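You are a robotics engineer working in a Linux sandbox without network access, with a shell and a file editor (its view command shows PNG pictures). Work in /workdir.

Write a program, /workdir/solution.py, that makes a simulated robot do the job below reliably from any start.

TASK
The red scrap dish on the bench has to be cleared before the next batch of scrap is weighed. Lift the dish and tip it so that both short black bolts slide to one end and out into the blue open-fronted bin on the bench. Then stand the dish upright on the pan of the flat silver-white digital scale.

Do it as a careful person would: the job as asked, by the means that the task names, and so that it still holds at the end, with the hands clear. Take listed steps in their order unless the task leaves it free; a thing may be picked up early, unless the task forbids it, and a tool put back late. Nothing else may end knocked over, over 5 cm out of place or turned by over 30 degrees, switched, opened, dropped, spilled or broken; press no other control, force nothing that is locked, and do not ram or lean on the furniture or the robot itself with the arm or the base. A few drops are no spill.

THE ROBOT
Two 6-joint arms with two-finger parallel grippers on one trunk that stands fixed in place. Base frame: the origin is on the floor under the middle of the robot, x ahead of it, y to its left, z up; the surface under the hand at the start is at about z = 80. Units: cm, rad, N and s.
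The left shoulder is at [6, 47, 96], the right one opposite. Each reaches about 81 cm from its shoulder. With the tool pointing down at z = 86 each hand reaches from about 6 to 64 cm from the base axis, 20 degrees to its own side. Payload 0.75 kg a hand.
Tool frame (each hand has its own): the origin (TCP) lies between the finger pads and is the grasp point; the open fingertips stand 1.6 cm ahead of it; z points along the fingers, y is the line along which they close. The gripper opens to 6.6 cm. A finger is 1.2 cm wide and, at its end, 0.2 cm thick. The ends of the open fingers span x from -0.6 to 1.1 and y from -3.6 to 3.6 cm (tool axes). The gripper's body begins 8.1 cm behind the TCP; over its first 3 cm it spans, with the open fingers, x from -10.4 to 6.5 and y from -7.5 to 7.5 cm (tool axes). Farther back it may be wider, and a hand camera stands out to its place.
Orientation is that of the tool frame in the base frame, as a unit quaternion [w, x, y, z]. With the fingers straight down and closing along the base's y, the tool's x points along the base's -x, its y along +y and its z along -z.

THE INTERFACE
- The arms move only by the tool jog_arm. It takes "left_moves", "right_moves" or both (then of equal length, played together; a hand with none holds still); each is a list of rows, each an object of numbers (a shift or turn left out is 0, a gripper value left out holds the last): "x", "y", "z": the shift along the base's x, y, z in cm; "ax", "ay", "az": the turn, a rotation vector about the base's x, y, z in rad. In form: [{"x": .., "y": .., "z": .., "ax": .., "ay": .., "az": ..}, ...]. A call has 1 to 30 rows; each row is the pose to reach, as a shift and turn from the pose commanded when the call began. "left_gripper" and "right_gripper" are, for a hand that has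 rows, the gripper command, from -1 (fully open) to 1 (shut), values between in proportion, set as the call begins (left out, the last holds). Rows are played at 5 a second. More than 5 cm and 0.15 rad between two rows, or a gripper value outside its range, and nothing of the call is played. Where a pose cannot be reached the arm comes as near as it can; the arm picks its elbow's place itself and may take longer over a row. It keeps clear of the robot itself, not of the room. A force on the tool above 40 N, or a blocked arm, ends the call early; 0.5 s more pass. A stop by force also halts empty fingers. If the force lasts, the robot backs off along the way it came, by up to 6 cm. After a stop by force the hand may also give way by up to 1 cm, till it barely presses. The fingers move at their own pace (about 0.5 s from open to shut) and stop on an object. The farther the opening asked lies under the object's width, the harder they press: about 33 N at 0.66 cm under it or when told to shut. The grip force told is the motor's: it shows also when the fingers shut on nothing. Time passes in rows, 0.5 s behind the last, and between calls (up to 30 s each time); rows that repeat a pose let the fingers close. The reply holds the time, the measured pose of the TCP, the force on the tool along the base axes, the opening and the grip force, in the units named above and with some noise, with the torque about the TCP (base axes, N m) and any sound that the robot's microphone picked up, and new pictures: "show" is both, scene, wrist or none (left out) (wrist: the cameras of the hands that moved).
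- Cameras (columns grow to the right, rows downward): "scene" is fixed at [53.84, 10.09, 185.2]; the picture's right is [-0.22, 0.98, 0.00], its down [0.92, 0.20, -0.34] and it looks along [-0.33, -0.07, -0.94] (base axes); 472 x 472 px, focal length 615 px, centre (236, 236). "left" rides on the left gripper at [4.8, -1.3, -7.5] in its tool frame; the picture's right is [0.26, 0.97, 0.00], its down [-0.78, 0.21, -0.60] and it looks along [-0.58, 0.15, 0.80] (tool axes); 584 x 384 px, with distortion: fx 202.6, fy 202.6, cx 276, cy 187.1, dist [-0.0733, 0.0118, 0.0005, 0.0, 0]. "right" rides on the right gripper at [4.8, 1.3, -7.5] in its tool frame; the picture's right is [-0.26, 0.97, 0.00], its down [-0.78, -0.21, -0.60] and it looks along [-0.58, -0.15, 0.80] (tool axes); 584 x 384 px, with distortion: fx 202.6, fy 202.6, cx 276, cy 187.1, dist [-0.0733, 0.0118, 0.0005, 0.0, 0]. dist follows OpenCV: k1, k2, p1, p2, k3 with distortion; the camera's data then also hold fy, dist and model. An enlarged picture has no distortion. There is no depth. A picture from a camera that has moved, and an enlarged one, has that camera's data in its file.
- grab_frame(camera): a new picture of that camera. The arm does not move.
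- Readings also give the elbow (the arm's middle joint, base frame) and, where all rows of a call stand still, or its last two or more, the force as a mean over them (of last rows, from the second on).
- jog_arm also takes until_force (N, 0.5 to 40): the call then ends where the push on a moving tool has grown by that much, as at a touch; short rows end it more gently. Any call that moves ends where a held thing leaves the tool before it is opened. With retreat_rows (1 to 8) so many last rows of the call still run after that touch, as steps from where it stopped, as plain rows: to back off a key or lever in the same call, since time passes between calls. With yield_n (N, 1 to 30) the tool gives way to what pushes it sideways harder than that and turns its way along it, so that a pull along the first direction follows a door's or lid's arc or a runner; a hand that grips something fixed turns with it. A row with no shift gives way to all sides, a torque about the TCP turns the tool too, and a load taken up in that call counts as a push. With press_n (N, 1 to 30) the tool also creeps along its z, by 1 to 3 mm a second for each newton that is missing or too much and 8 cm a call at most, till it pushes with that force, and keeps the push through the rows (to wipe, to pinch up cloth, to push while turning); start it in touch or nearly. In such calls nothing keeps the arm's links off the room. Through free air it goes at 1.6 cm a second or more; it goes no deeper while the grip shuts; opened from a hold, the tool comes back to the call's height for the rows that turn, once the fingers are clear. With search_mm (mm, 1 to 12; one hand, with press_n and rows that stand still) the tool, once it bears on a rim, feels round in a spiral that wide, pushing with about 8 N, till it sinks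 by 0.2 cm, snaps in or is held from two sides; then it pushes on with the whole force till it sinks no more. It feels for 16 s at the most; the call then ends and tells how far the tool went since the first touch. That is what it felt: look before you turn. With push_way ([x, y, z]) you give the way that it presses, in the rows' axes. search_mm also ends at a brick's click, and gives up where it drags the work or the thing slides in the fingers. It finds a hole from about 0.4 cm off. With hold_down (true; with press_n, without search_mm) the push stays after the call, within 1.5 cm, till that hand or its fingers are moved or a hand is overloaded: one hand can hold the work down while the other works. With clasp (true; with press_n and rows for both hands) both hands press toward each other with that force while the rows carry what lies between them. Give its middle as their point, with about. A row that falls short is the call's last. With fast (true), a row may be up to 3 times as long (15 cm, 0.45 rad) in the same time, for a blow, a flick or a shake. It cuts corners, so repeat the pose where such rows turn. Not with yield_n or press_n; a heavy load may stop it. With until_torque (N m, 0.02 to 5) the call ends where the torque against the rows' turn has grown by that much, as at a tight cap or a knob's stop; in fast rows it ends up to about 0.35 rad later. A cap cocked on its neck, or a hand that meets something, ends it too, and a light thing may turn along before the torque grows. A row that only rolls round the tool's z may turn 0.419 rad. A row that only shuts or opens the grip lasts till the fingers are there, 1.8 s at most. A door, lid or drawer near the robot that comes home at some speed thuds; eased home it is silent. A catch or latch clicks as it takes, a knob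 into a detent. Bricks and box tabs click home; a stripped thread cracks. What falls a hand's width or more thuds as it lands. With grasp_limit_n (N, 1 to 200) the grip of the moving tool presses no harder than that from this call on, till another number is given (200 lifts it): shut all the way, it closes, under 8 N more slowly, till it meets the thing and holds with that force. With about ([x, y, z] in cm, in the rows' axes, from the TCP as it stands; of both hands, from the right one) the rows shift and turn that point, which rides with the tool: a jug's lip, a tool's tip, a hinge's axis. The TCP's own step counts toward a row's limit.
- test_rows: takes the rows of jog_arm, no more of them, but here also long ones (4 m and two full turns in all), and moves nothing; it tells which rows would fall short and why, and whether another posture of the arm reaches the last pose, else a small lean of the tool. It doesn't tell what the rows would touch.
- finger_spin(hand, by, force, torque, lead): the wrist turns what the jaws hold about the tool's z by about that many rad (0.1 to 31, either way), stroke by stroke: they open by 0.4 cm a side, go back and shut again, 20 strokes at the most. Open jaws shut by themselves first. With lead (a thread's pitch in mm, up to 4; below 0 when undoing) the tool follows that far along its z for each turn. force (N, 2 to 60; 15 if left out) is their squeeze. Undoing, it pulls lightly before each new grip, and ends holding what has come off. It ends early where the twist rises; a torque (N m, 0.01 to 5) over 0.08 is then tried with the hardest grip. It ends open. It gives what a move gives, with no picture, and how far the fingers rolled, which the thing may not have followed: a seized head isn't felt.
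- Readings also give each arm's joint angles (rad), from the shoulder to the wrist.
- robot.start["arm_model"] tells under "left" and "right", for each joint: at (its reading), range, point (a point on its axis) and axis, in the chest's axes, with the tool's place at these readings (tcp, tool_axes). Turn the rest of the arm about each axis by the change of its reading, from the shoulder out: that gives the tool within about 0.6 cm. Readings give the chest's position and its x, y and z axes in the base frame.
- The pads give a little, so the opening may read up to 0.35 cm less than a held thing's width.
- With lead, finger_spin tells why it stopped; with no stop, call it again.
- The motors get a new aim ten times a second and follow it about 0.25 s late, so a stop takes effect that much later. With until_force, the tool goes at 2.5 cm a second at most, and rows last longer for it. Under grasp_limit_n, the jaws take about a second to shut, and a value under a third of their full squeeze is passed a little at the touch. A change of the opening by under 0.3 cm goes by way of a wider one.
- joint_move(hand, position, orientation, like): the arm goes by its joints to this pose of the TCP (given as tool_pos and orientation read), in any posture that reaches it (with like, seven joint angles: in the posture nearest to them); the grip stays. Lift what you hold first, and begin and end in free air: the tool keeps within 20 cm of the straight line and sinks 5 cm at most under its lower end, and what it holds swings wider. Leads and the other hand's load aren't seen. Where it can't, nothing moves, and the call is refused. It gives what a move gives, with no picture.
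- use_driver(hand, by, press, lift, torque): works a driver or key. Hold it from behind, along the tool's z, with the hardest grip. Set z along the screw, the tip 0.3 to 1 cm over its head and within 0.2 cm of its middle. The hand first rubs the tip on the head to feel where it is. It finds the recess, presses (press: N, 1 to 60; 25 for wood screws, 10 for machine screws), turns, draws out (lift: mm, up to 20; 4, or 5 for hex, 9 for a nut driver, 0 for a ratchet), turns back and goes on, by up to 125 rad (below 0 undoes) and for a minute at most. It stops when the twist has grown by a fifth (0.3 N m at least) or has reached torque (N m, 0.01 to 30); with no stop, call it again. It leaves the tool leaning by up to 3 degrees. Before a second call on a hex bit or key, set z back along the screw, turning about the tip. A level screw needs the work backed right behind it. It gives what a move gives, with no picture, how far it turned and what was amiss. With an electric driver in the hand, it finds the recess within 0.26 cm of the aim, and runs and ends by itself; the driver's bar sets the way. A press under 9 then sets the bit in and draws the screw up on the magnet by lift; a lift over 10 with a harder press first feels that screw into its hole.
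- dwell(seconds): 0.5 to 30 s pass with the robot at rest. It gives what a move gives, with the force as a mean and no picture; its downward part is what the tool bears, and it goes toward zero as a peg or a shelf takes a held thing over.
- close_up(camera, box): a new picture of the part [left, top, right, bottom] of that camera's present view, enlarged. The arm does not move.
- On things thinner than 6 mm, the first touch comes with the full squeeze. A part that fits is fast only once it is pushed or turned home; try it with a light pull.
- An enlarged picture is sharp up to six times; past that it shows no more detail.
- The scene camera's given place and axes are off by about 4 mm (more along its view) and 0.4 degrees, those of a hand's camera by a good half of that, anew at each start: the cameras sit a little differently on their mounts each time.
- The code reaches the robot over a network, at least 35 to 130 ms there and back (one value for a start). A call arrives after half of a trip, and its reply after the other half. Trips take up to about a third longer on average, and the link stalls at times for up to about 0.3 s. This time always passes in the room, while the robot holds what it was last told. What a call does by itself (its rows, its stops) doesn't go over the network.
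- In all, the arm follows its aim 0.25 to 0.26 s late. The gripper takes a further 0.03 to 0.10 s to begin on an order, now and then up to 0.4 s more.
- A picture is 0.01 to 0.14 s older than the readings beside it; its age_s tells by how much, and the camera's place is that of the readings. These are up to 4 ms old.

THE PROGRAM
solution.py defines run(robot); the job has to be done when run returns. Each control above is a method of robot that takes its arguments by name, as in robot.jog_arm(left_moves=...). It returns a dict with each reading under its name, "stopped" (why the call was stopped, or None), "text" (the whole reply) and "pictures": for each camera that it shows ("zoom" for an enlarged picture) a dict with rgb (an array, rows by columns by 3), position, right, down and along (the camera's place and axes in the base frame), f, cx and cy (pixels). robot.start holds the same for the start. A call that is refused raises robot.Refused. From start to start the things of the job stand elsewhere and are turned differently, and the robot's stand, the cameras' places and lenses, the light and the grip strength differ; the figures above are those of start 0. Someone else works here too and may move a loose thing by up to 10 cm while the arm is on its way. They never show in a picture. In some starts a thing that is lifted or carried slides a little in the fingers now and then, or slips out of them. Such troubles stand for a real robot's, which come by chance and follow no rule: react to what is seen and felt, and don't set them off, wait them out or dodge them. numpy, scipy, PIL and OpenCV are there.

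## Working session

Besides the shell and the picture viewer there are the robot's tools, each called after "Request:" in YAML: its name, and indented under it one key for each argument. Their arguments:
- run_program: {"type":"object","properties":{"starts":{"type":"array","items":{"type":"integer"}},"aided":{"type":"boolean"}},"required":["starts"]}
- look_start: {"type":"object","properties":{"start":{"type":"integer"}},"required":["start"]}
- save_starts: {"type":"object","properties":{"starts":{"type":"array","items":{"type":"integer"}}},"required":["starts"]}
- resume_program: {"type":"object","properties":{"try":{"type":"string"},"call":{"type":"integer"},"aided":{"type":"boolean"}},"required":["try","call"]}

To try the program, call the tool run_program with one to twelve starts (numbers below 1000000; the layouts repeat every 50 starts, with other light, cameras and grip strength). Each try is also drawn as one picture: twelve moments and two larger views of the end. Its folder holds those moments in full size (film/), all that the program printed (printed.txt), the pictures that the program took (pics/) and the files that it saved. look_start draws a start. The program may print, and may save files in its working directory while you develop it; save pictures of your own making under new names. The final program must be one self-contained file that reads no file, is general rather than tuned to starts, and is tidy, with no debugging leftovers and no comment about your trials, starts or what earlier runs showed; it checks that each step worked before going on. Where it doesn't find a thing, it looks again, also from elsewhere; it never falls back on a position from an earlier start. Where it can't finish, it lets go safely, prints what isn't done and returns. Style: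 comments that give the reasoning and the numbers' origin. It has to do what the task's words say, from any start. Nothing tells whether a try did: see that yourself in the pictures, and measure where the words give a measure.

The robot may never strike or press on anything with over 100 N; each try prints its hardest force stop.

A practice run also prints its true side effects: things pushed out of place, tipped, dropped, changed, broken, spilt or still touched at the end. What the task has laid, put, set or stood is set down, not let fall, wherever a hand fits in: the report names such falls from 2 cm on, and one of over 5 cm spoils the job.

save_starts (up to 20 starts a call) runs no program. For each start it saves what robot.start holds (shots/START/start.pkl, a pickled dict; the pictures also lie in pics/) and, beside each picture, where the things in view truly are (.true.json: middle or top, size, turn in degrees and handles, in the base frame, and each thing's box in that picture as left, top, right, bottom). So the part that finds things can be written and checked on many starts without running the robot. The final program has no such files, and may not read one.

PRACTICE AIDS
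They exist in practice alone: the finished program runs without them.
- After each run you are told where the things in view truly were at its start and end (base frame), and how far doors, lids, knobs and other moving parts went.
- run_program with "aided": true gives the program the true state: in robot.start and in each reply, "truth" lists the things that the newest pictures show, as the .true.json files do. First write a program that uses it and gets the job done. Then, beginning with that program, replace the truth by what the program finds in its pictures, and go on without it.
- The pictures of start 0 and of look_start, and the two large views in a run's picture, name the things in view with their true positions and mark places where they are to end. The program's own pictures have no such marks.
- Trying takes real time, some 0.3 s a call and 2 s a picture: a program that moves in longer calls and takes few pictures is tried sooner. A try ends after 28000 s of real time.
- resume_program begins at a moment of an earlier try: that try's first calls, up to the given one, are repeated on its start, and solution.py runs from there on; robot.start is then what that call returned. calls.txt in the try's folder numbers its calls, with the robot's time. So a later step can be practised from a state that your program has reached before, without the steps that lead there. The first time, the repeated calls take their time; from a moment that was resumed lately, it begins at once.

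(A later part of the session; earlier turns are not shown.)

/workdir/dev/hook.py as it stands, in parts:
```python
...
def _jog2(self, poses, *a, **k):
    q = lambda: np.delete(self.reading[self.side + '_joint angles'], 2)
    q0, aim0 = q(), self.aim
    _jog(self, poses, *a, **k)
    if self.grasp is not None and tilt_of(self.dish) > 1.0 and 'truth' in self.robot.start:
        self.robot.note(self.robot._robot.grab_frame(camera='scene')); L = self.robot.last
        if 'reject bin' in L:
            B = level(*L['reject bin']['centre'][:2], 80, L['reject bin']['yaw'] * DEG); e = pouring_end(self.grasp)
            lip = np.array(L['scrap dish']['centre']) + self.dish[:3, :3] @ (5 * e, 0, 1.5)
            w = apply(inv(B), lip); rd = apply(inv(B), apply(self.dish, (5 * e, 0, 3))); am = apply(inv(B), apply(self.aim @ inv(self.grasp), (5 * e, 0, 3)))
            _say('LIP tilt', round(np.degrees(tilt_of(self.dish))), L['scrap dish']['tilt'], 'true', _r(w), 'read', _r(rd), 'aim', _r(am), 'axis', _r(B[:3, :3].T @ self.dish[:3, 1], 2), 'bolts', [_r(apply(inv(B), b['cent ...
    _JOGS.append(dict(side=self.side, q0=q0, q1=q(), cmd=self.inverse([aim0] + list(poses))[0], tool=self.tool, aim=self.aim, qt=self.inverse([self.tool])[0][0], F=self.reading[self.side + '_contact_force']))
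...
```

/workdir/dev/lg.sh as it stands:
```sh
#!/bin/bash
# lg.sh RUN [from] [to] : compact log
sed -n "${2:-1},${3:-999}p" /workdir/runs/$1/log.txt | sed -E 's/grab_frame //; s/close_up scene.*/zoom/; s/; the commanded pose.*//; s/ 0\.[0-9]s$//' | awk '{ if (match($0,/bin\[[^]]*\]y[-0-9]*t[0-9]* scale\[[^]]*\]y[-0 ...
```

Request:
run_program:
  starts: [10,11,12,13,14,15,16,17,18,19]
  aided: true

```text
start 10: the program ran to its end; ended at 124 s after 85 calls; force stops 0; side effects: none; picture: runs/011_start10/film.png
truly, at the start (base frame, cm): scrap dish middle [40.0, 0.0, 81.5], turned -90.0 degrees; reject bin middle [41.6, 25.7, 83.7], turned -15.0 degrees; short reject bolt middle [40.0, 1.5, 81.6], turned -90.0 degrees; short reject bolt middle [40.0, -1.5, 81.6], turned -90.0 degrees; digital scale pan top [42.8, -22.0, 81.8], turned -90.0 degrees; digital scale tare button middle [32.4, -27.5, 81.9], slid to -0.0 (shut 0.0, open 0.2); digital scale middle [41.0, -22.0, 80.9], turned -90.0 degrees; flange bolt middle [59.5, 11.0, 82.6], turned -67.0 degrees; flange bolt middle [59.5, 6.5, 82.6], turned -44.0 degrees; flange bolt middle [59.5, 15.5, 82.6], turned -90.0 degrees; alignment pin middle [59.5, -5.0, 82.7], turned -70.0 degrees
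truly, at the end (base frame, cm): scrap dish middle [41.9, -21.5, 83.3], turned -83.0 degrees; reject bin middle [41.6, 25.6, 83.7], turned -15.0 degrees; short reject bolt middle [44.5, 19.9, 81.2], turned 168.0 degrees; short reject bolt middle [43.2, 22.2, 81.4], turned 164.0 degrees; digital scale pan top [42.8, -22.0, 81.8], turned -90.0 degrees; digital scale tare button middle [32.4, -27.5, 81.9], slid to -0.0 (shut 0.0, open 0.2); digital scale middle [41.0, -22.0, 80.9], turned -90.0 degrees
truly, parts that move: digital scale tare button slides from 0 (shut) to 2 (open) mm: -0 at the start, -0 to -0 on the way, -0 at the end; test bolt turns from 0 (shut) to 790 (open) degrees: 0 at the start, 0 to 0 on the way, 0 at the end; left nest clamp turns from 0 (shut) to 100 (open) degrees: 0 at the start, 0 to 0 on the way, 0 at the end; right bench drawer slides from 0 (shut) to 330 (open) mm: 0 at the start, 0 to 0 on the way, 0 at the end
Setback: the dish is not where it was.
Done: the bolts are in the bin and the dish stands on the scale.

start 11: the program ran to its end; ended at 118 s after 83 calls; force stops 0; side effects: none; picture: runs/011_start11/film.png
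truly, at the start (base frame, cm): scrap dish middle [35.0, 5.0, 81.5], turned -90.0 degrees; reject bin middle [41.1, 27.5, 83.7], turned 93.0 degrees; short reject bolt middle [35.0, 6.5, 81.6], turned -90.0 degrees; short reject bolt middle [35.0, 3.5, 81.6], turned -90.0 degrees; digital scale pan top [37.8, -17.0, 81.8], turned -90.0 degrees; digital scale middle [36.0, -17.0, 80.9], turned -90.0 degrees; digital scale tare button middle [27.4, -22.5, 81.9], slid to -0.0 (shut 0.0, open 0.2); flange bolt middle [54.5, 16.0, 82.6], turned -67.0 degrees; flange bolt middle [54.5, 20.5, 82.6], turned -90.0 degrees; flange bolt middle [54.5, 11.5, 82.6], turned -44.0 degrees; left nest clamp middle [60.5, -6.9, 88.2], turned to 0.0 degrees (shut 0.0, open 100.0); flange bolt middle [58.0, 16.0, 82.6], turned 2.0 degrees; flange bolt middle [58.0, 20.5, 82.6], turned -21.0 degrees; flange bolt middle [58.0, 11.5, 82.6], turned 25.0 degrees; alignment pin middle [54.5, 0.0, 82.7], turned -70.0 degrees; direction switch middle [61.4, 44.0, 107.5], slid to 0.0 (shut 0.0, open 1.2)
truly, at the end (base frame, cm): scrap dish middle [37.6, -16.9, 83.3], turned -87.0 degrees; reject bin middle [41.1, 27.5, 83.7], turned 93.0 degrees; short reject bolt middle [37.4, 29.3, 81.4], turned 159.0 degrees; short reject bolt middle [36.0, 31.5, 81.3], turned 97.0 degrees; digital scale pan top [37.8, -17.0, 81.8], turned -90.0 degrees; digital scale tare button middle [27.4, -22.5, 81.9], slid to -0.0 (shut 0.0, open 0.2); digital scale middle [36.0, -17.0, 80.9], turned -90.0 degrees
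truly, parts that move: digital scale tare button slides from 0 (shut) to 2 (open) mm: -0 at the start, -0 to -0 on the way, -0 at the end; left nest clamp turns from 0 (shut) to 100 (open) degrees: 0 at the start, 0 to 0 on the way, 0 at the end; direction switch slides from 0 (shut) to 12 (open) mm: 0 at the start, 0 to 0 on the way, 0 at the end; test bolt turns from 0 (shut) to 790 (open) degrees: 0 at the start, 0 to 0 on the way, 0 at the end; scanner trigger slides from 0 (shut) to 4 (open) mm: -0 at the start, -0 to -0 on the way, -0 at the end
Done: the bolts are in the bin and the dish stands on the scale.

start 12: the program ran to its end; ended at 131 s after 95 calls; force stops 0; side effects: none; picture: runs/011_start12/film.png
truly, at the start (base frame, cm): scrap dish middle [35.0, 5.0, 81.5], turned -90.0 degrees; reject bin middle [41.9, 33.8, 83.7], turned 163.0 degrees; short reject bolt middle [35.0, 6.5, 81.6], turned -90.0 degrees; short reject bolt middle [35.0, 3.5, 81.6], turned -90.0 degrees; digital scale pan top [37.8, -17.0, 81.8], turned -90.0 degrees; digital scale middle [36.0, -17.0, 80.9], turned -90.0 degrees; digital scale tare button middle [27.4, -22.5, 81.9], slid to -0.0 (shut 0.0, open 0.2); flange bolt middle [54.5, 20.5, 82.6], turned -90.0 degrees; flange bolt middle [54.5, 16.0, 82.6], turned -67.0 degrees; left nest clamp middle [60.5, -6.9, 88.2], turned to 0.0 degrees (shut 0.0, open 100.0); direction switch middle [61.4, 44.0, 107.5], slid to 0.0 (shut 0.0, open 1.2); alignment pin middle [54.5, 0.0, 82.7], turned -70.0 degrees; flange bolt middle [54.5, 11.5, 82.6], turned -44.0 degrees; alignment pin middle [54.5, 3.5, 82.7], turned -90.0 degrees; flange bolt middle [58.0, 20.5, 82.6], turned -21.0 degrees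; flange bolt middle [58.0, 16.0, 82.6], turned 2.0 degrees
truly, at the end (base frame, cm): scrap dish middle [36.8, -16.7, 83.3], turned -91.0 degrees; reject bin middle [41.9, 33.8, 83.7], turned 163.0 degrees; short reject bolt middle [40.2, 28.1, 81.2], turned -23.0 degrees; short reject bolt middle [38.0, 33.7, 81.2], turned 135.0 degrees; digital scale pan top [37.8, -17.0, 81.8], turned -90.0 degrees; digital scale tare button middle [27.4, -22.5, 81.9], slid to -0.0 (shut 0.0, open 0.2); digital scale middle [36.0, -17.0, 80.9], turned -90.0 degrees
truly, parts that move: digital scale tare button slides from 0 (shut) to 2 (open) mm: -0 at the start, -0 to -0 on the way, -0 at the end; left nest clamp turns from 0 (shut) to 100 (open) degrees: 0 at the start, 0 to 0 on the way, 0 at the end; direction switch slides from 0 (shut) to 12 (open) mm: 0 at the start, 0 to 0 on the way, 0 at the end; test bolt turns from 0 (shut) to 790 (open) degrees: 0 at the start, 0 to 0 on the way, 0 at the end; right bench drawer slides from 0 (shut) to 330 (open) mm: 0 at the start, 0 to 0 on the way, 0 at the end
Setback: the dish is not where it was.
Done: the bolts are in the bin and the dish stands on the scale.

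start 13: the program ran to its end; ended at 119 s after 87 calls; force stops 0; side effects: none; picture: runs/011_start13/film.png
truly, at the start (base frame, cm): scrap dish middle [35.0, 0.0, 81.5], turned -90.0 degrees; reject bin middle [29.3, 31.4, 83.7], turned -13.0 degrees; short reject bolt middle [35.0, 1.5, 81.6], turned -90.0 degrees; short reject bolt middle [35.0, -1.5, 81.6], turned -90.0 degrees; digital scale pan top [37.8, -22.0, 81.8], turned -90.0 degrees; digital scale middle [36.0, -22.0, 80.9], turned -90.0 degrees; digital scale tare button middle [27.4, -27.5, 81.9], slid to -0.0 (shut 0.0, open 0.2); direction switch middle [61.4, 39.0, 107.5], slid to 0.0 (shut 0.0, open 1.2); battery pack middle [62.0, 42.0, 111.9], turned -90.0 degrees; alignment pin middle [54.5, -5.0, 82.7], turned -70.0 degrees; left nest clamp middle [60.5, -11.9, 88.2], turned to 0.0 degrees (shut 0.0, open 100.0); alignment pin middle [54.5, -1.5, 82.7], turned -90.0 degrees; flange bolt middle [54.5, 15.5, 82.6], turned -90.0 degrees; flange bolt middle [54.5, 11.0, 82.6], turned -67.0 degrees; flange bolt middle [54.5, 6.5, 82.6], turned -44.0 degrees; cordless nutrunner middle [62.0, 42.0, 95.3], turned -90.0 degrees
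truly, at the end (base frame, cm): scrap dish middle [38.2, -22.2, 83.3], turned -94.0 degrees; reject bin middle [29.3, 31.4, 83.7], turned -13.0 degrees; short reject bolt middle [29.2, 30.9, 81.2], turned -128.0 degrees; short reject bolt middle [31.8, 37.6, 81.2], turned 169.0 degrees; digital scale pan top [37.8, -22.0, 81.8], turned -90.0 degrees; digital scale tare button middle [27.4, -27.5, 81.9], slid to -0.0 (shut 0.0, open 0.2); digital scale middle [36.0, -22.0, 80.9], turned -90.0 degrees
truly, parts that move: digital scale tare button slides from 0 (shut) to 2 (open) mm: -0 at the start, -0 to -0 on the way, -0 at the end; direction switch slides from 0 (shut) to 12 (open) mm: 0 at the start, 0 to 0 on the way, 0 at the end; left nest clamp turns from 0 (shut) to 100 (open) degrees: 0 at the start, 0 to 0 on the way, 0 at the end; test bolt turns from 0 (shut) to 790 (open) degrees: 0 at the start, 0 to 0 on the way, 0 at the end; left bench drawer slides from 0 (shut) to 330 (open) mm: 0 at the start, 0 to 0 on the way, 0 at the end; right bench drawer slides from 0 (shut) to 330 (open) mm: 0 at the start, 0 to 0 on the way, 0 at the end
Done: the bolts are in the bin and the dish stands on the scale.

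start 14: the program ran to its end; ended at 556 s after 418 calls; force stops 0; side effects: reject bolt on the floor; picture: runs/011_start14/film.png
truly, at the start (base frame, cm): scrap dish middle [40.0, 5.0, 81.5], turned -90.0 degrees; reject bin middle [38.4, 31.0, 83.7], turned 145.0 degrees; short reject bolt middle [40.0, 6.5, 81.6], turned -90.0 degrees; short reject bolt middle [40.0, 3.5, 81.6], turned -90.0 degrees; digital scale pan top [42.8, -17.0, 81.8], turned -90.0 degrees; digital scale tare button middle [32.4, -22.5, 81.9], slid to -0.0 (shut 0.0, open 0.2); digital scale middle [41.0, -17.0, 80.9], turned -90.0 degrees; flange bolt middle [59.5, 20.5, 82.6], turned -90.0 degrees; flange bolt middle [59.5, 16.0, 82.6], turned -67.0 degrees; flange bolt middle [59.5, 11.5, 82.6], turned -44.0 degrees; direction switch middle [66.4, 44.0, 107.5], slid to 0.0 (shut 0.0, open 1.2); alignment pin middle [59.5, 0.0, 82.7], turned -70.0 degrees; left nest clamp middle [65.5, -6.9, 88.2], turned to 0.0 degrees (shut 0.0, open 100.0); alignment pin middle [59.5, 3.5, 82.7], turned -90.0 degrees
truly, at the end (base frame, cm): scrap dish middle [39.4, 3.8, 81.5], turned -90.0 degrees; reject bin middle [38.4, 31.0, 83.7], turned 145.0 degrees; short reject bolt middle [37.9, 6.9, 81.1], turned 5.0 degrees; digital scale pan top [42.8, -17.0, 81.8], turned -90.0 degrees; digital scale middle [41.0, -17.0, 80.9], turned -90.0 degrees; alignment pin middle [59.5, 3.5, 82.7], turned -90.0 degrees; alignment pin middle [59.5, 0.0, 82.7], turned -70.0 degrees; digital scale tare button middle [32.4, -22.5, 81.9], slid to -0.0 (shut 0.0, open 0.2); flange bolt middle [59.5, 11.5, 82.6], turned -44.0 degrees; flange bolt middle [59.5, 16.0, 82.6],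 turned -67.0 degrees; flange bolt middle [63.0, 11.5, 82.6], turned 25.0 degrees; flange bolt middle [59.5, 20.5, 82.6], turned -90.0 degrees; flange bolt middle [63.0, 16.0, 82.6], turned 2.0 degrees; bolt tray middle [63.0, 16.0, 81.8], turned -90.0 degrees; left nest clamp middle [65.5, -6.9, 88.2], turned to 0.0 degrees (shut 0.0, open 100.0); flange bolt middle [63.0, 20.5, 82.6], turned -21.0 degrees
truly, parts that move: digital scale tare button slides from 0 (shut) to 2 (open) mm: -0 at the start, -0 to -0 on the way, -0 at the end; direction switch slides from 0 (shut) to 12 (open) mm: 0 at the start, 0 to 0 on the way, 0 at the end; left nest clamp turns from 0 (shut) to 100 (open) degrees: 0 at the start, 0 to 0 on the way, 0 at the end; test bolt turns from 0 (shut) to 790 (open) degrees: 0 at the start, 0 to 0 on the way, 0 at the end; right bench drawer slides from 0 (shut) to 330 (open) mm: 0 at the start, 0 to 0 on the way, 0 at the end; scanner trigger slides from 0 (shut) to 4 (open) mm: -0 at the start, -0 to -0 on the way, -0 at the end
Setback: the bin is not where it was.
Setback: the bin is not where it was.
Setback: the bin is not where it was.
Setback: the bin is not where it was.
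Setback: the bin is not where it was.
Setback: the bin is not where it was.
Setback: the bin is not where it was.
Setback: the bin is not where it was.
Not done.

start 15: the program ran to its end; ended at 114 s after 85 calls; force stops 0; side effects: none; picture: runs/011_start15/film.png
truly, at the start (base frame, cm): scrap dish middle [35.0, -5.0, 81.5], turned -90.0 degrees; reject bin middle [38.4, 21.5, 83.7], turned 156.0 degrees; short reject bolt middle [35.0, -3.5, 81.6], turned -90.0 degrees; short reject bolt middle [35.0, -6.5, 81.6], turned -90.0 degrees; digital scale pan top [37.8, -27.0, 81.8], turned -90.0 degrees; digital scale middle [36.0, -27.0, 80.9], turned -90.0 degrees; digital scale tare button middle [27.4, -32.5, 81.9], slid to -0.0 (shut 0.0, open 0.2); flange bolt middle [54.5, 10.5, 82.6], turned -90.0 degrees; flange bolt middle [54.5, 6.0, 82.6], turned -67.0 degrees; flange bolt middle [54.5, 1.5, 82.6], turned -44.0 degrees; left nest clamp middle [60.5, -16.9, 88.2], turned to 0.0 degrees (shut 0.0, open 100.0); flange bolt middle [58.0, 10.5, 82.6], turned -21.0 degrees; flange bolt middle [58.0, 6.0, 82.6], turned 2.0 degrees; flange bolt middle [58.0, 1.5, 82.6], turned 25.0 degrees; alignment pin middle [54.5, -10.0, 82.7], turned -70.0 degrees; bolt tray middle [58.0, 6.0, 81.8], turned -90.0 degrees
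truly, at the end (base frame, cm): scrap dish middle [37.1, -27.1, 83.3], turned -90.0 degrees; reject bin middle [38.4, 21.4, 83.7], turned 157.0 degrees; short reject bolt middle [39.9, 15.3, 81.2], turned 64.0 degrees; short reject bolt middle [37.4, 16.6, 81.2], turned -133.0 degrees; digital scale pan top [37.8, -27.0, 81.8], turned -90.0 degrees; digital scale tare button middle [27.4, -32.5, 81.9], slid to -0.0 (shut 0.0, open 0.2); digital scale middle [36.0, -27.0, 80.9], turned -90.0 degrees
truly, parts that move: digital scale tare button slides from 0 (shut) to 2 (open) mm: -0 at the start, -0 to -0 on the way, -0 at the end; left nest clamp turns from 0 (shut) to 100 (open) degrees: 0 at the start, 0 to 0 on the way, 0 at the end; test bolt turns from 0 (shut) to 790 (open) degrees: 0 at the start, 0 to 0 on the way, 0 at the end
Done: the bolts are in the bin and the dish stands on the scale.

start 16: the program ran to its end; ended at 117 s after 87 calls; force stops 0; side effects: none; picture: runs/011_start16/film.png
truly, at the start (base frame, cm): scrap dish middle [35.0, 0.0, 81.5], turned -90.0 degrees; reject bin middle [39.7, 29.7, 83.7], turned 129.0 degrees; short reject bolt middle [35.0, 1.5, 81.6], turned -90.0 degrees; short reject bolt middle [35.0, -1.5, 81.6], turned -90.0 degrees; digital scale pan top [37.8, -22.0, 81.8], turned -90.0 degrees; digital scale middle [36.0, -22.0, 80.9], turned -90.0 degrees; digital scale tare button middle [27.4, -27.5, 81.9], slid to -0.0 (shut 0.0, open 0.2); flange bolt middle [54.5, 15.5, 82.6], turned -90.0 degrees; flange bolt middle [54.5, 11.0, 82.6], turned -67.0 degrees; flange bolt middle [54.5, 6.5, 82.6], turned -44.0 degrees; battery pack middle [62.0, 42.0, 111.9], turned -90.0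 degrees; flange bolt middle [58.0, 15.5, 82.6], turned -21.0 degrees; flange bolt middle [58.0, 11.0, 82.6], turned 2.0 degrees; left nest clamp middle [60.5, -11.9, 88.2], turned to 0.0 degrees (shut 0.0, open 100.0); test bolt middle [60.0, 27.5, 85.6], turned to 0.0 degrees (shut 0.0, open 790.0); alignment pin middle [54.5, -5.0, 82.7], turned -70.0 degrees
truly, at the end (base frame, cm): scrap dish middle [37.9, -21.3, 83.3], turned -87.0 degrees; reject bin middle [39.7, 29.7, 83.7], turned 128.0 degrees; short reject bolt middle [32.2, 28.1, 81.2], turned -163.0 degrees; short reject bolt middle [36.8, 23.9, 81.2], turned -70.0 degrees; digital scale pan top [37.8, -22.0, 81.8], turned -90.0 degrees; digital scale tare button middle [27.4, -27.5, 81.9], slid to -0.0 (shut 0.0, open 0.2); digital scale middle [36.0, -22.0, 80.9], turned -90.0 degrees
truly, parts that move: digital scale tare button slides from 0 (shut) to 2 (open) mm: -0 at the start, -0 to -0 on the way, -0 at the end; left nest clamp turns from 0 (shut) to 100 (open) degrees: 0 at the start, 0 to 0 on the way, 0 at the end; test bolt turns from 0 (shut) to 790 (open) degrees: 0 at the start, 0 to 0 on the way, 0 at the end
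Done: the bolts are in the bin and the dish stands on the scale.

start 17: the program ran to its end; ended at 123 s after 96 calls; force stops 0; side effects: none; picture: runs/011_start17/film.png
truly, at the start (base frame, cm): scrap dish middle [35.0, 0.0, 81.5], turned -90.0 degrees; reject bin middle [38.8, 23.1, 83.7], turned 173.0 degrees; short reject bolt middle [35.0, 1.5, 81.6], turned -90.0 degrees; short reject bolt middle [35.0, -1.5, 81.6], turned -90.0 degrees; digital scale pan top [37.8, -22.0, 81.8], turned -90.0 degrees; digital scale tare button middle [27.4, -27.5, 81.9], slid to -0.0 (shut 0.0, open 0.2); digital scale middle [36.0, -22.0, 80.9], turned -90.0 degrees; flange bolt middle [54.5, 11.0, 82.6], turned -67.0 degrees; flange bolt middle [54.5, 6.5, 82.6], turned -44.0 degrees; flange bolt middle [54.5, 15.5, 82.6], turned -90.0 degrees; flange bolt middle [58.0, 11.0, 82.6], turned 2.0 degrees; alignment pin middle [54.5, -1.5, 82.7], turned -90.0 degrees; flange bolt middle [58.0, 6.5, 82.6], turned 25.0 degrees; flange bolt middle [58.0, 15.5, 82.6], turned -21.0 degrees; bolt tray middle [58.0, 11.0, 81.8], turned -90.0 degrees; left nest clamp middle [60.5, -11.9, 88.2], turned to 0.0 degrees (shut 0.0, open 100.0)
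truly, at the end (base frame, cm): scrap dish middle [37.5, -21.3, 83.3], turned -91.0 degrees; reject bin middle [38.9, 23.1, 83.7], turned 173.0 degrees; short reject bolt middle [40.8, 25.5, 81.2], turned -37.0 degrees; short reject bolt middle [40.4, 15.9, 81.3], turned 89.0 degrees; digital scale pan top [37.8, -22.0, 81.8], turned -90.0 degrees; digital scale tare button middle [27.4, -27.5, 81.9], slid to -0.0 (shut 0.0, open 0.2); digital scale middle [36.0, -22.0, 80.9], turned -90.0 degrees
truly, parts that move: digital scale tare button slides from 0 (shut) to 2 (open) mm: -0 at the start, -0 to -0 on the way, -0 at the end; left nest clamp turns from 0 (shut) to 100 (open) degrees: 0 at the start, 0 to 0 on the way, 0 at the end; test bolt turns from 0 (shut) to 790 (open) degrees: 0 at the start, 0 to 0 on the way, 0 at the end; right bench drawer slides from 0 (shut) to 330 (open) mm: 0 at the start, 0 to 0 on the way, 0 at the end
Setback: the dish is not where it was.
Done: the bolts are in the bin and the dish stands on the scale.

start 18: the program ran to its end; ended at 181 s after 129 calls; force stops 0; side effects: none; picture: runs/011_start18/film.png
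truly, at the start (base frame, cm): scrap dish middle [40.0, 5.0, 81.5], turned -90.0 degrees; reject bin middle [46.1, 24.1, 83.7], turned 166.0 degrees; short reject bolt middle [40.0, 6.5, 81.6], turned -90.0 degrees; short reject bolt middle [40.0, 3.5, 81.6], turned -90.0 degrees; digital scale pan top [42.8, -17.0, 81.8], turned -90.0 degrees; digital scale tare button middle [32.4, -22.5, 81.9], slid to -0.0 (shut 0.0, open 0.2); digital scale middle [41.0, -17.0, 80.9], turned -90.0 degrees; flange bolt middle [59.5, 20.5, 82.6], turned -90.0 degrees; flange bolt middle [59.5, 16.0, 82.6], turned -67.0 degrees; flange bolt middle [59.5, 11.5, 82.6], turned -44.0 degrees; flange bolt middle [63.0, 20.5, 82.6], turned -21.0 degrees; direction switch middle [66.4, 44.0, 107.5], slid to 0.0 (shut 0.0, open 1.2); flange bolt middle [63.0, 16.0, 82.6], turned 2.0 degrees
truly, at the end (base frame, cm): scrap dish middle [41.8, -17.0, 83.3], turned -86.0 degrees; reject bin middle [46.0, 24.0, 83.7], turned 166.0 degrees; short reject bolt middle [48.4, 18.5, 81.4], turned -85.0 degrees; short reject bolt middle [41.8, 20.2, 81.2], turned -1.0 degrees; digital scale pan top [42.8, -17.0, 81.8], turned -90.0 degrees; digital scale tare button middle [32.4, -22.5, 81.9], slid to -0.0 (shut 0.0, open 0.2); digital scale middle [41.0, -17.0, 80.9], turned -90.0 degrees
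truly, parts that move: digital scale tare button slides from 0 (shut) to 2 (open) mm: -0 at the start, -0 to -0 on the way, -0 at the end; direction switch slides from 0 (shut) to 12 (open) mm: 0 at the start, 0 to 0 on the way, 0 at the end; left nest clamp turns from 0 (shut) to 100 (open) degrees: 0 at the start, 0 to 0 on the way, 0 at the end; test bolt turns from 0 (shut) to 790 (open) degrees: 0 at the start, 0 to 0 on the way, 0 at the end; scanner trigger slides from 0 (shut) to 4 (open) mm: -0 at the start, -0 to -0 on the way, -0 at the end; right bench drawer slides from 0 (shut) to 330 (open) mm: 0 at the start, 0 to 0 on the way, 0 at the end
Setback: the bin is not where it was.
Setback: the dish has been moved.
Done: the bolts are in the bin and the dish stands on the scale.

start 19: the program ran to its end; ended at 49 s after 33 calls; force stops 0; side effects: rejects dish is still touched; rejects dish does not stay where it was left; picture: runs/011_start19/film.png
truly, at the start (base frame, cm): scrap dish middle [35.0, 0.0, 81.5], turned -90.0 degrees; reject bin middle [42.9, 15.7, 83.7], turned 3.0 degrees; short reject bolt middle [35.0, 1.5, 81.6], turned -90.0 degrees; short reject bolt middle [35.0, -1.5, 81.6], turned -90.0 degrees; digital scale pan top [37.8, -22.0, 81.8], turned -90.0 degrees; digital scale tare button middle [27.4, -27.5, 81.9], slid to -0.0 (shut 0.0, open 0.2); digital scale middle [36.0, -22.0, 80.9], turned -90.0 degrees; flange bolt middle [54.5, 6.5, 82.6], turned -44.0 degrees; flange bolt middle [54.5, 11.0, 82.6], turned -67.0 degrees; flange bolt middle [54.5, 15.5, 82.6], turned -90.0 degrees; alignment pin middle [54.5, -1.5, 82.7], turned -90.0 degrees; flange bolt middle [58.0, 6.5, 82.6],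 turned 25.0 degrees; flange bolt middle [58.0, 11.0, 82.6], turned 2.0 degrees; left nest clamp middle [60.5, -11.9, 88.2], turned to 0.0 degrees (shut 0.0, open 100.0); alignment pin middle [54.5, -5.0, 82.7], turned -70.0 degrees; flange bolt middle [58.0, 15.5, 82.6], turned -21.0 degrees
truly, at the end (base frame, cm): scrap dish middle [46.5, 23.3, 97.2], turned -117.0 degrees; reject bin middle [42.9, 15.6, 83.7], turned 3.0 degrees; short reject bolt middle [44.5, 15.8, 81.4], turned -27.0 degrees; short reject bolt middle [39.0, 20.5, 81.2], turned 127.0 degrees; digital scale pan top [37.8, -22.0, 81.8], turned -90.0 degrees; test bolt middle [60.0, 27.5, 85.6], turned to 0.0 degrees (shut 0.0, open 790.0); flange bolt middle [54.5, 15.5, 82.6], turned -90.0 degrees; flange bolt middle [58.0, 15.5, 82.6], turned -21.0 degrees; flange bolt middle [54.5, 11.0, 82.6], turned -67.0 degrees; flange bolt middle [58.0, 11.0, 82.6], turned 2.0 degrees; flange bolt middle [61.5, 15.5, 82.6], turned 48.0 degrees; bolt tray middle [58.0, 11.0, 81.8], turned -90.0 degrees; flange bolt middle [54.5, 6.5, 82.6], turned -44.0 degrees; flange bolt middle [61.5, 11.0, 82.6], turned 71.0 degrees; flange bolt middle [58.0, 6.5, 82.6], turned 25.0 degrees; scanner trigger middle [71.5, 25.2, 83.4], slid to -0.0 (shut 0.0, open 0.4)
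truly, parts that move: digital scale tare button slides from 0 (shut) to 2 (open) mm: -0 at the start, -0 to -0 on the way, -0 at the end; left nest clamp turns from 0 (shut) to 100 (open) degrees: 0 at the start, 0 to 0 on the way, 0 at the end; test bolt turns from 0 (shut) to 790 (open) degrees: 0 at the start, 0 to 0 on the way, 0 at the end; scanner trigger slides from 0 (shut) to 4 (open) mm: -0 at the start, -0 to -0 on the way, -0 at the end
Setback: there is no place to stand the dish.
Setback: there is no place to stand the dish.
Setback: there is no place to stand the dish.
Setback: there is no place to stand the dish.
Setback: there is no place to stand the dish.
Setback: there is no place to stand the dish.
Setback: there is no place to stand the dish.
Setback: there is no place to stand the dish.
Setback: there is no place to stand the dish.
Setback: there is no place to stand the dish.
Setback: there is no place to stand the dish.
Setback: there is no place to stand the dish.
Not done.
```

```bash
cd /workdir
for s in 10 11 12 13 15 16 17 18 19; do echo -n "$s: "; grep -m2 LIP runs/011_start$s/log.txt | sed 's/, /,/g; s/LIP tilt//' | sed -E '2s/bolts.*//' ; done; dev/lg.sh 011_start14 | grep -E 'LIP|!!!|track bin|find_standing bin|check_hold|scene dish' | head -36 | cut -c1-200
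```

```text
10:  72 69 true [0.1,-0.1,9.0] read [0.2,0.4,9.5] aim [0.8,0.3,10.6] axis [0.97,0.24,-0.05] bolts [[3.8,-2.2,11.9],[2.5,-1.7,9.8]]
 127 125 true [0.6,0.1,10.4] read [0.5,0.8,9.8] aim [0.9,0.7,9.4] axis [0.97,0.25,0.01] 
11:  70 68 true [-1.3,2.5,10.1] read [-1.0,2.1,10.1] aim [-1.3,1.7,10.9] axis [0.12,-0.99,-0.03] bolts [[-4.2,1.3,13.2],[-3.4,1.7,10.9]]
 125 124 true [-1.3,2.4,9.5] read [-1.1,1.5,9.4] aim [-1.1,0.9,9.1] axis [0.12,-0.99,-0.02] 
12:  76 74 true [0.1,-0.0,10.1] read [0.1,-0.4,11.0] aim [0.1,-0.4,10.5] axis [0.98,-0.22,-0.01] bolts [[-1.3,-1.9,11.2],[-3.1,-1.3,11.4]]
 131 126 true [-0.2,-1.5,8.8] read [-0.3,-1.0,9.8] aim [-0.7,-0.7,9.6] axis [0.97,-0.23,0.01] 
13:  70 70 true [0.1,1.7,11.2] read [0.1,1.7,11.6] aim [0.3,1.4,11.0] axis [1.0,0.04,0.0] bolts [[-0.8,-0.5,11.4],[2.0,-0.6,12.0]]
 125 125 true [-0.2,1.1,9.4] read [-0.2,1.5,9.6] aim [0.3,1.5,9.2] axis [1.0,0.05,-0.01] 
15:  70 68 true [1.2,-0.3,10.8] read [0.5,0.3,11.4] aim [-0.1,0.6,11.0] axis [0.99,-0.11,-0.0] bolts [[0.7,-3.1,14.0],[0.5,-2.3,11.6]]
 126 124 true [-1.2,-0.3,9.1] read [-1.7,1.1,9.5] aim [-2.2,1.5,9.1] axis [0.99,-0.13,0.02] 
16:  76 74 true [0.9,-0.2,10.8] read [0.7,-0.7,11.1] aim [0.7,-0.7,10.5] axis [0.98,0.2,0.0] bolts [[2.8,-1.8,11.6],[-1.2,-2.1,11.5]]
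 131 130 true [0.8,-1.1,9.3] read [0.1,-1.0,10.0] aim [-0.5,-0.8,9.7] axis [0.98,0.22,0.01] 
17:  70 73 true [-2.0,1.1,16.1] read [-1.3,0.3,14.7] aim [-1.5,0.3,14.1] axis [0.73,-0.68,-0.0] bolts [[-5.1,-0.2,19.3],[-4.6,0.4,17.0]]
 126 127 true [0.2,2.1,13.9] read [0.2,-0.6,12.7] aim [-0.0,-0.0,12.3] axis [0.73,-0.68,0.02] 
18:  70 73 true [-0.6,2.2,16.2] read [-0.4,1.3,15.7] aim [-0.4,1.4,15.6] axis [0.96,-0.28,0.0] bolts [[-3.7,0.9,17.1],[-1.0,-0.1,16.9]]
 70 73 true [-0.9,2.0,11.9] read [-0.4,1.4,11.3] aim [-0.5,1.4,10.9] axis [0.96,-0.28,-0.01] 
19:  62 57 true [0.1,4.1,13.9] read [0.4,3.7,14.8] aim [0.7,3.2,14.5] axis [-0.83,0.56,-0.0] bolts [[3.2,4.4,14.2],[4.4,5.3,15.8]]
 117 110 true [1.2,5.1,11.4] read [0.7,3.3,12.7] aim [0.9,2.7,12.4] axis [-0.83,0.56,0.02] 
 3 scene dish[40.0,5.0,81.5]y-90t0 bin[38.4,31.0,83.7]y145t0 scale[41.0,-17.0,80.9]y-90t0 b[[40.0,6.5,81.6],[40.0,3.5,81.6]]
 = find_standing bin [39.0,30.8,80.0]y145t0 0.96
 = check_hold [1.6,-3.7,2.6] lean -31 roll -2 twist -0
 17 scene dish[39.6,5.6,83.0]y-90t4  b[[39.7,7.1,83.2],[39.6,4.1,83.1]]
 = track bin [38.9,30.7,80.0]y145t0 1.00
 = check_hold [1.5,-3.6,2.7] lean -31 roll -3 twist -0
 20 scene dish[41.6,34.4,92.8]y-131t3 
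 = track bin [39.1,31.1,80.0]y145t0 0.98
LIP tilt 70 68 true [-0.4,-0.3,10.8] read [-0.6,0.7,10.7] aim [-0.7,0.7,11.0] axis [1.0,-0.08,0.01] bolts [[-0.7,-3.3,14.0],[-0.6,-2.5,11.7]]
 22 scene dish[41.0,33.5,95.0]y-134t68  b[[40.9,33.3,94.0],[40.3,32.7,91.7]]
 = track bin [39.0,30.8,80.0]y145t0 0.00
 = find_standing bin None 0.00
!!! the bin is not where it was
 39 scene dish[41.5,4.4,81.5]y-92t0  b[[40.4,3.7,81.1],[40.8,1.1,81.1]]
 = find_standing bin [39.0,30.8,80.0]y145t0 0.94
 = check_hold [1.7,-3.7,2.7] lean -31 roll -3 twist -0
 53 scene dish[41.0,4.9,82.9]y-92t4  b[[41.6,5.3,82.5],[42.4,2.8,82.4]]
 = track bin [38.9,30.7,80.0]y145t0 1.00
 = check_hold [1.6,-3.6,2.8] lean -33 roll -4 twist -0
 56 scene dish[41.6,34.3,91.8]y-131t2  b[[39.4,35.6,91.2],[38.1,33.9,91.3]]
 = track bin [39.1,31.1,80.0]y146t0 0.99
LIP tilt 72 71 true [-0.6,-0.7,11.2] read [-0.7,0.4,10.9] aim [-0.8,0.4,10.9] axis [1.0,-0.09,0.01] bolts [[1.6,-3.7,13.8],[1.3,-3.2,12.1]]
 58 scene dish[41.2,33.5,95.5]y-133t71  b[[39.2,35.0,93.8],[39.2,34.4,92.2]]
 = track bin [39.0,30.8,80.0]y145t0 0.00
 = find_standing bin None 0.00
!!! the bin is not where it was
 75 scene dish[41.4,4.5,81.5]y-91t0  b[[38.9,2.9,81.2],[39.2,1.2,81.1]]
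 = find_standing bin [39.0,30.8,80.0]y145t0 0.94
 = check_hold [1.6,-3.7,2.7] lean -32 roll -3 twist -0
 89 scene dish[41.1,5.1,83.0]y-91t4 
 = track bin [38.8,30.7,80.0]y145t0 1.00
 = check_hold [1.6,-3.6,2.7] lean -32 roll -4 twist -0
 92 scene dish[41.5,34.2,91.7]y-131t3  b[[39.4,35.2,91.3],[38.2,33.5,91.4]]
 = track bin [39.1,31.1,80.0]y145t0 0.99
LIP tilt 70 69 true [-0.4,-0.4,11.2] read [-0.7,0.7,10.9] aim [-0.7,0.7,11.0] axis [1.0,-0.08,0.01] bolts [[-2.0,-2.4,12.0],[0.5,-2.7,11.6]]
 94 scene dish[41.0,33.4,95.4]y-134t69  b[[41.4,31.8,92.0],[39.5,33.5,91.6]]
```

```bash
cd /workdir && wc -l src/*.py dev/hook.py && cat build.sh && cat src/a_base.py
```

```text
  141 src/a_base.py
  314 src/b_vision.py
  152 src/c_arm.py
  240 src/d_plan.py
  271 src/e_job.py
   78 dev/hook.py
 1196 total
#!/bin/bash
cd /workdir
cat src/a_base.py src/b_vision.py src/c_arm.py src/d_plan.py src/e_job.py > solution.py
[ "$1" = dev ] && cat dev/hook.py >> solution.py
python3 -c "import ast;ast.parse(open('solution.py').read())" && wc -l solution.py
"""Tip the two bolts from the red dish into the blue bin, then stand the dish on the scale.

The dish (8 cm across) is wider than the gripper opens, so it is pinched by a long wall.
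One arm cannot span both the bin and the scale, so the dish changes hands on the bench.
Each round begins with a fresh look and does the next thing that is still undone; a thing
that was moved or a dish that slipped is thus met by the same code as the plain case.

Lengths are in cm, angles in rad, poses are 4 x 4 matrices in the base frame.
"""
from dataclasses import dataclass
from itertools import product

import cv2
import numpy as np
from numpy.linalg import inv, norm
from scipy.optimize import least_squares
from scipy.spatial.transform import Rotation

X, Y, Z = np.eye(3)
DEG = np.pi / 180


class Setback(Exception):
    """A step did not work out; the job goes on from a fresh look."""


# ---------------------------------------------------------------- geometry

def turn(vector):
    return cv2.Rodrigues(np.asarray(vector, float))[0]


def spin(axis, angles):
    """Rotation matrices about one axis for an array of angles."""
    return Rotation.from_rotvec(np.outer(angles, axis)).as_matrix()


def rotvec(matrix):
    return Rotation.from_matrix(matrix).as_rotvec()


def pose(position, axes=np.eye(3)):
    T = np.eye(4)
    T[:3, :3], T[:3, 3] = axes, position
    return T


def level(x, y, z, yaw):
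    return pose((x, y, z), turn(Z * yaw))


def raised(T, height):
    return pose(Z * height) @ T


def apply(T, points):
    return np.asarray(points) @ T[:3, :3].T + T[:3, 3]


def yaw_of(T):
    return np.arctan2(T[1, 0], T[0, 0])


def tilt_of(T):
    return np.arccos(np.clip(T[2, 2], -1, 1))


def wrap(angle):
    return (angle + np.pi) % (2 * np.pi) - np.pi


def apart(A, B):
    """Distance and angle between two poses."""
    return norm(A[:3, 3] - B[:3, 3]), norm(rotvec(A[:3, :3] @ B[:3, :3].T))


def blend(A, B, share):
    axes = turn(share * rotvec(B[:3, :3] @ A[:3, :3].T)) @ A[:3, :3]
    return pose(A[:3, 3] + share * (B[:3, 3] - A[:3, 3]), axes)


def corners(xs, ys, zs):
    return np.array(list(product(xs, ys, zs)), float)


def ring(half_x, half_y, radius, z):
    """Points round a level rectangle with rounded corners."""
    angle = (np.linspace(0, 1, 5) + np.arange(4)[:, None]).ravel() * np.pi / 2
    x = np.repeat([1, -1, -1, 1], 5) * (half_x - radius) + radius * np.cos(angle)
    y = np.repeat([1, 1, -1, -1], 5) * (half_y - radius) + radius * np.sin(angle)
    return np.c_[x, y, np.full(20, z)]


def outside(shape, points):
    """How far 2-D points lie outside the convex hull of a 2-D shape (below 0 inside)."""
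    hull = shape[cv2.convexHull(shape.astype(np.float32), returnPoints=False)[:, 0]]
    edge = np.roll(hull, -1, 0) - hull
    normal = np.c_[edge[:, 1], -edge[:, 0]] / (norm(edge, axis=1, keepdims=True) + 1e-12)
    return (points @ normal.T - (hull * normal).sum(1)).max(-1)


def box_gap(points, T, size):
    """Distance of points from a box that stands on the origin of T (below 0 inside)."""
    over = np.abs(apply(inv(T), points) - Z * size[2] / 2) - np.array(size) / 2
    return norm(np.maximum(over, 0), axis=-1) + np.minimum(over.max(-1), 0)


# ---------------------------------------------------------------- the things
# Sizes are the things' own, details are measured in enlarged pictures. Each thing's frame
# lies in the middle of its underside.

BENCH = 80.0
DISH_SIZE = (10.0, 8.0, 3.0)
DISH_WALL, DISH_FLOOR = 0.3, 0.4
DISH = np.vstack([ring(4.88, 3.88, 1.0, 3.0), ring(5, 4, 1.1, 2.9), ring(5, 4, 1.1, 0.5)])
BIN_SIZE = (12.1, 16.5, 7.5)             # over the rails along its sides
BIN = np.vstack([corners((-5.5, 5.5), (-5.9, 8.25), (0.0,)),       # floor
                 corners((-5.5, 5.5), (-8.25,), (3.4,)),           # low, sloping front at -y
                 corners((-6.05, 6.05), (-4.7, 8.25), (7.4,))])    # rails
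SCALE_SIZE = (17.0, 22.0, 1.8)
SCALE_CORNER = 2.2
BUTTON = np.array([5.5, -8.6, 1.8])      # the dark tare button, which must not be pressed
PAN = np.array([0.0, 1.8, 1.8])          # middle of the weighing area, clear of the display
BOLTS = 2


def hand_parts(opening):
    """Corners of the hand's convex parts in tool axes, fingers first (from side views of it)."""
    parts = []
    for side in (-1, 1):
        def section(xs, ys, z):
            return corners(xs, side * (opening / 2 + np.array(ys)), (z,))
        waist = section((-2.3, 2.1), (0.5, 2.6), -3.6)
        parts.append(np.vstack([section((-0.6, 0.6), (0, 0.2), 1.6), waist]))
        parts.append(np.vstack([waist, section((-2.7, 3.0), (0.7, 3.0), -5.0),
                                section((-2.7, 3.0), (0.8, 3.0), -6.0),
                                section((-2.3, 2.3), (0.8, 3.0), -8.1)]))
    return parts + [corners((-2.3, 3.2), (-7.6, 7.6), (-8.1, -11.0)),     # finger rail
                    corners((3.0, 6.6), (-2.5, 2.5), (-7.5, -10.2)),      # camera
                    corners((-3.0, -10.6), (-2.6, 2.6), (-10.2, -14.5)),  # bracket
                    corners((-3.5, 3.5), (-3.5, 3.5), (-11.0, -22.0))]    # wrist
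```

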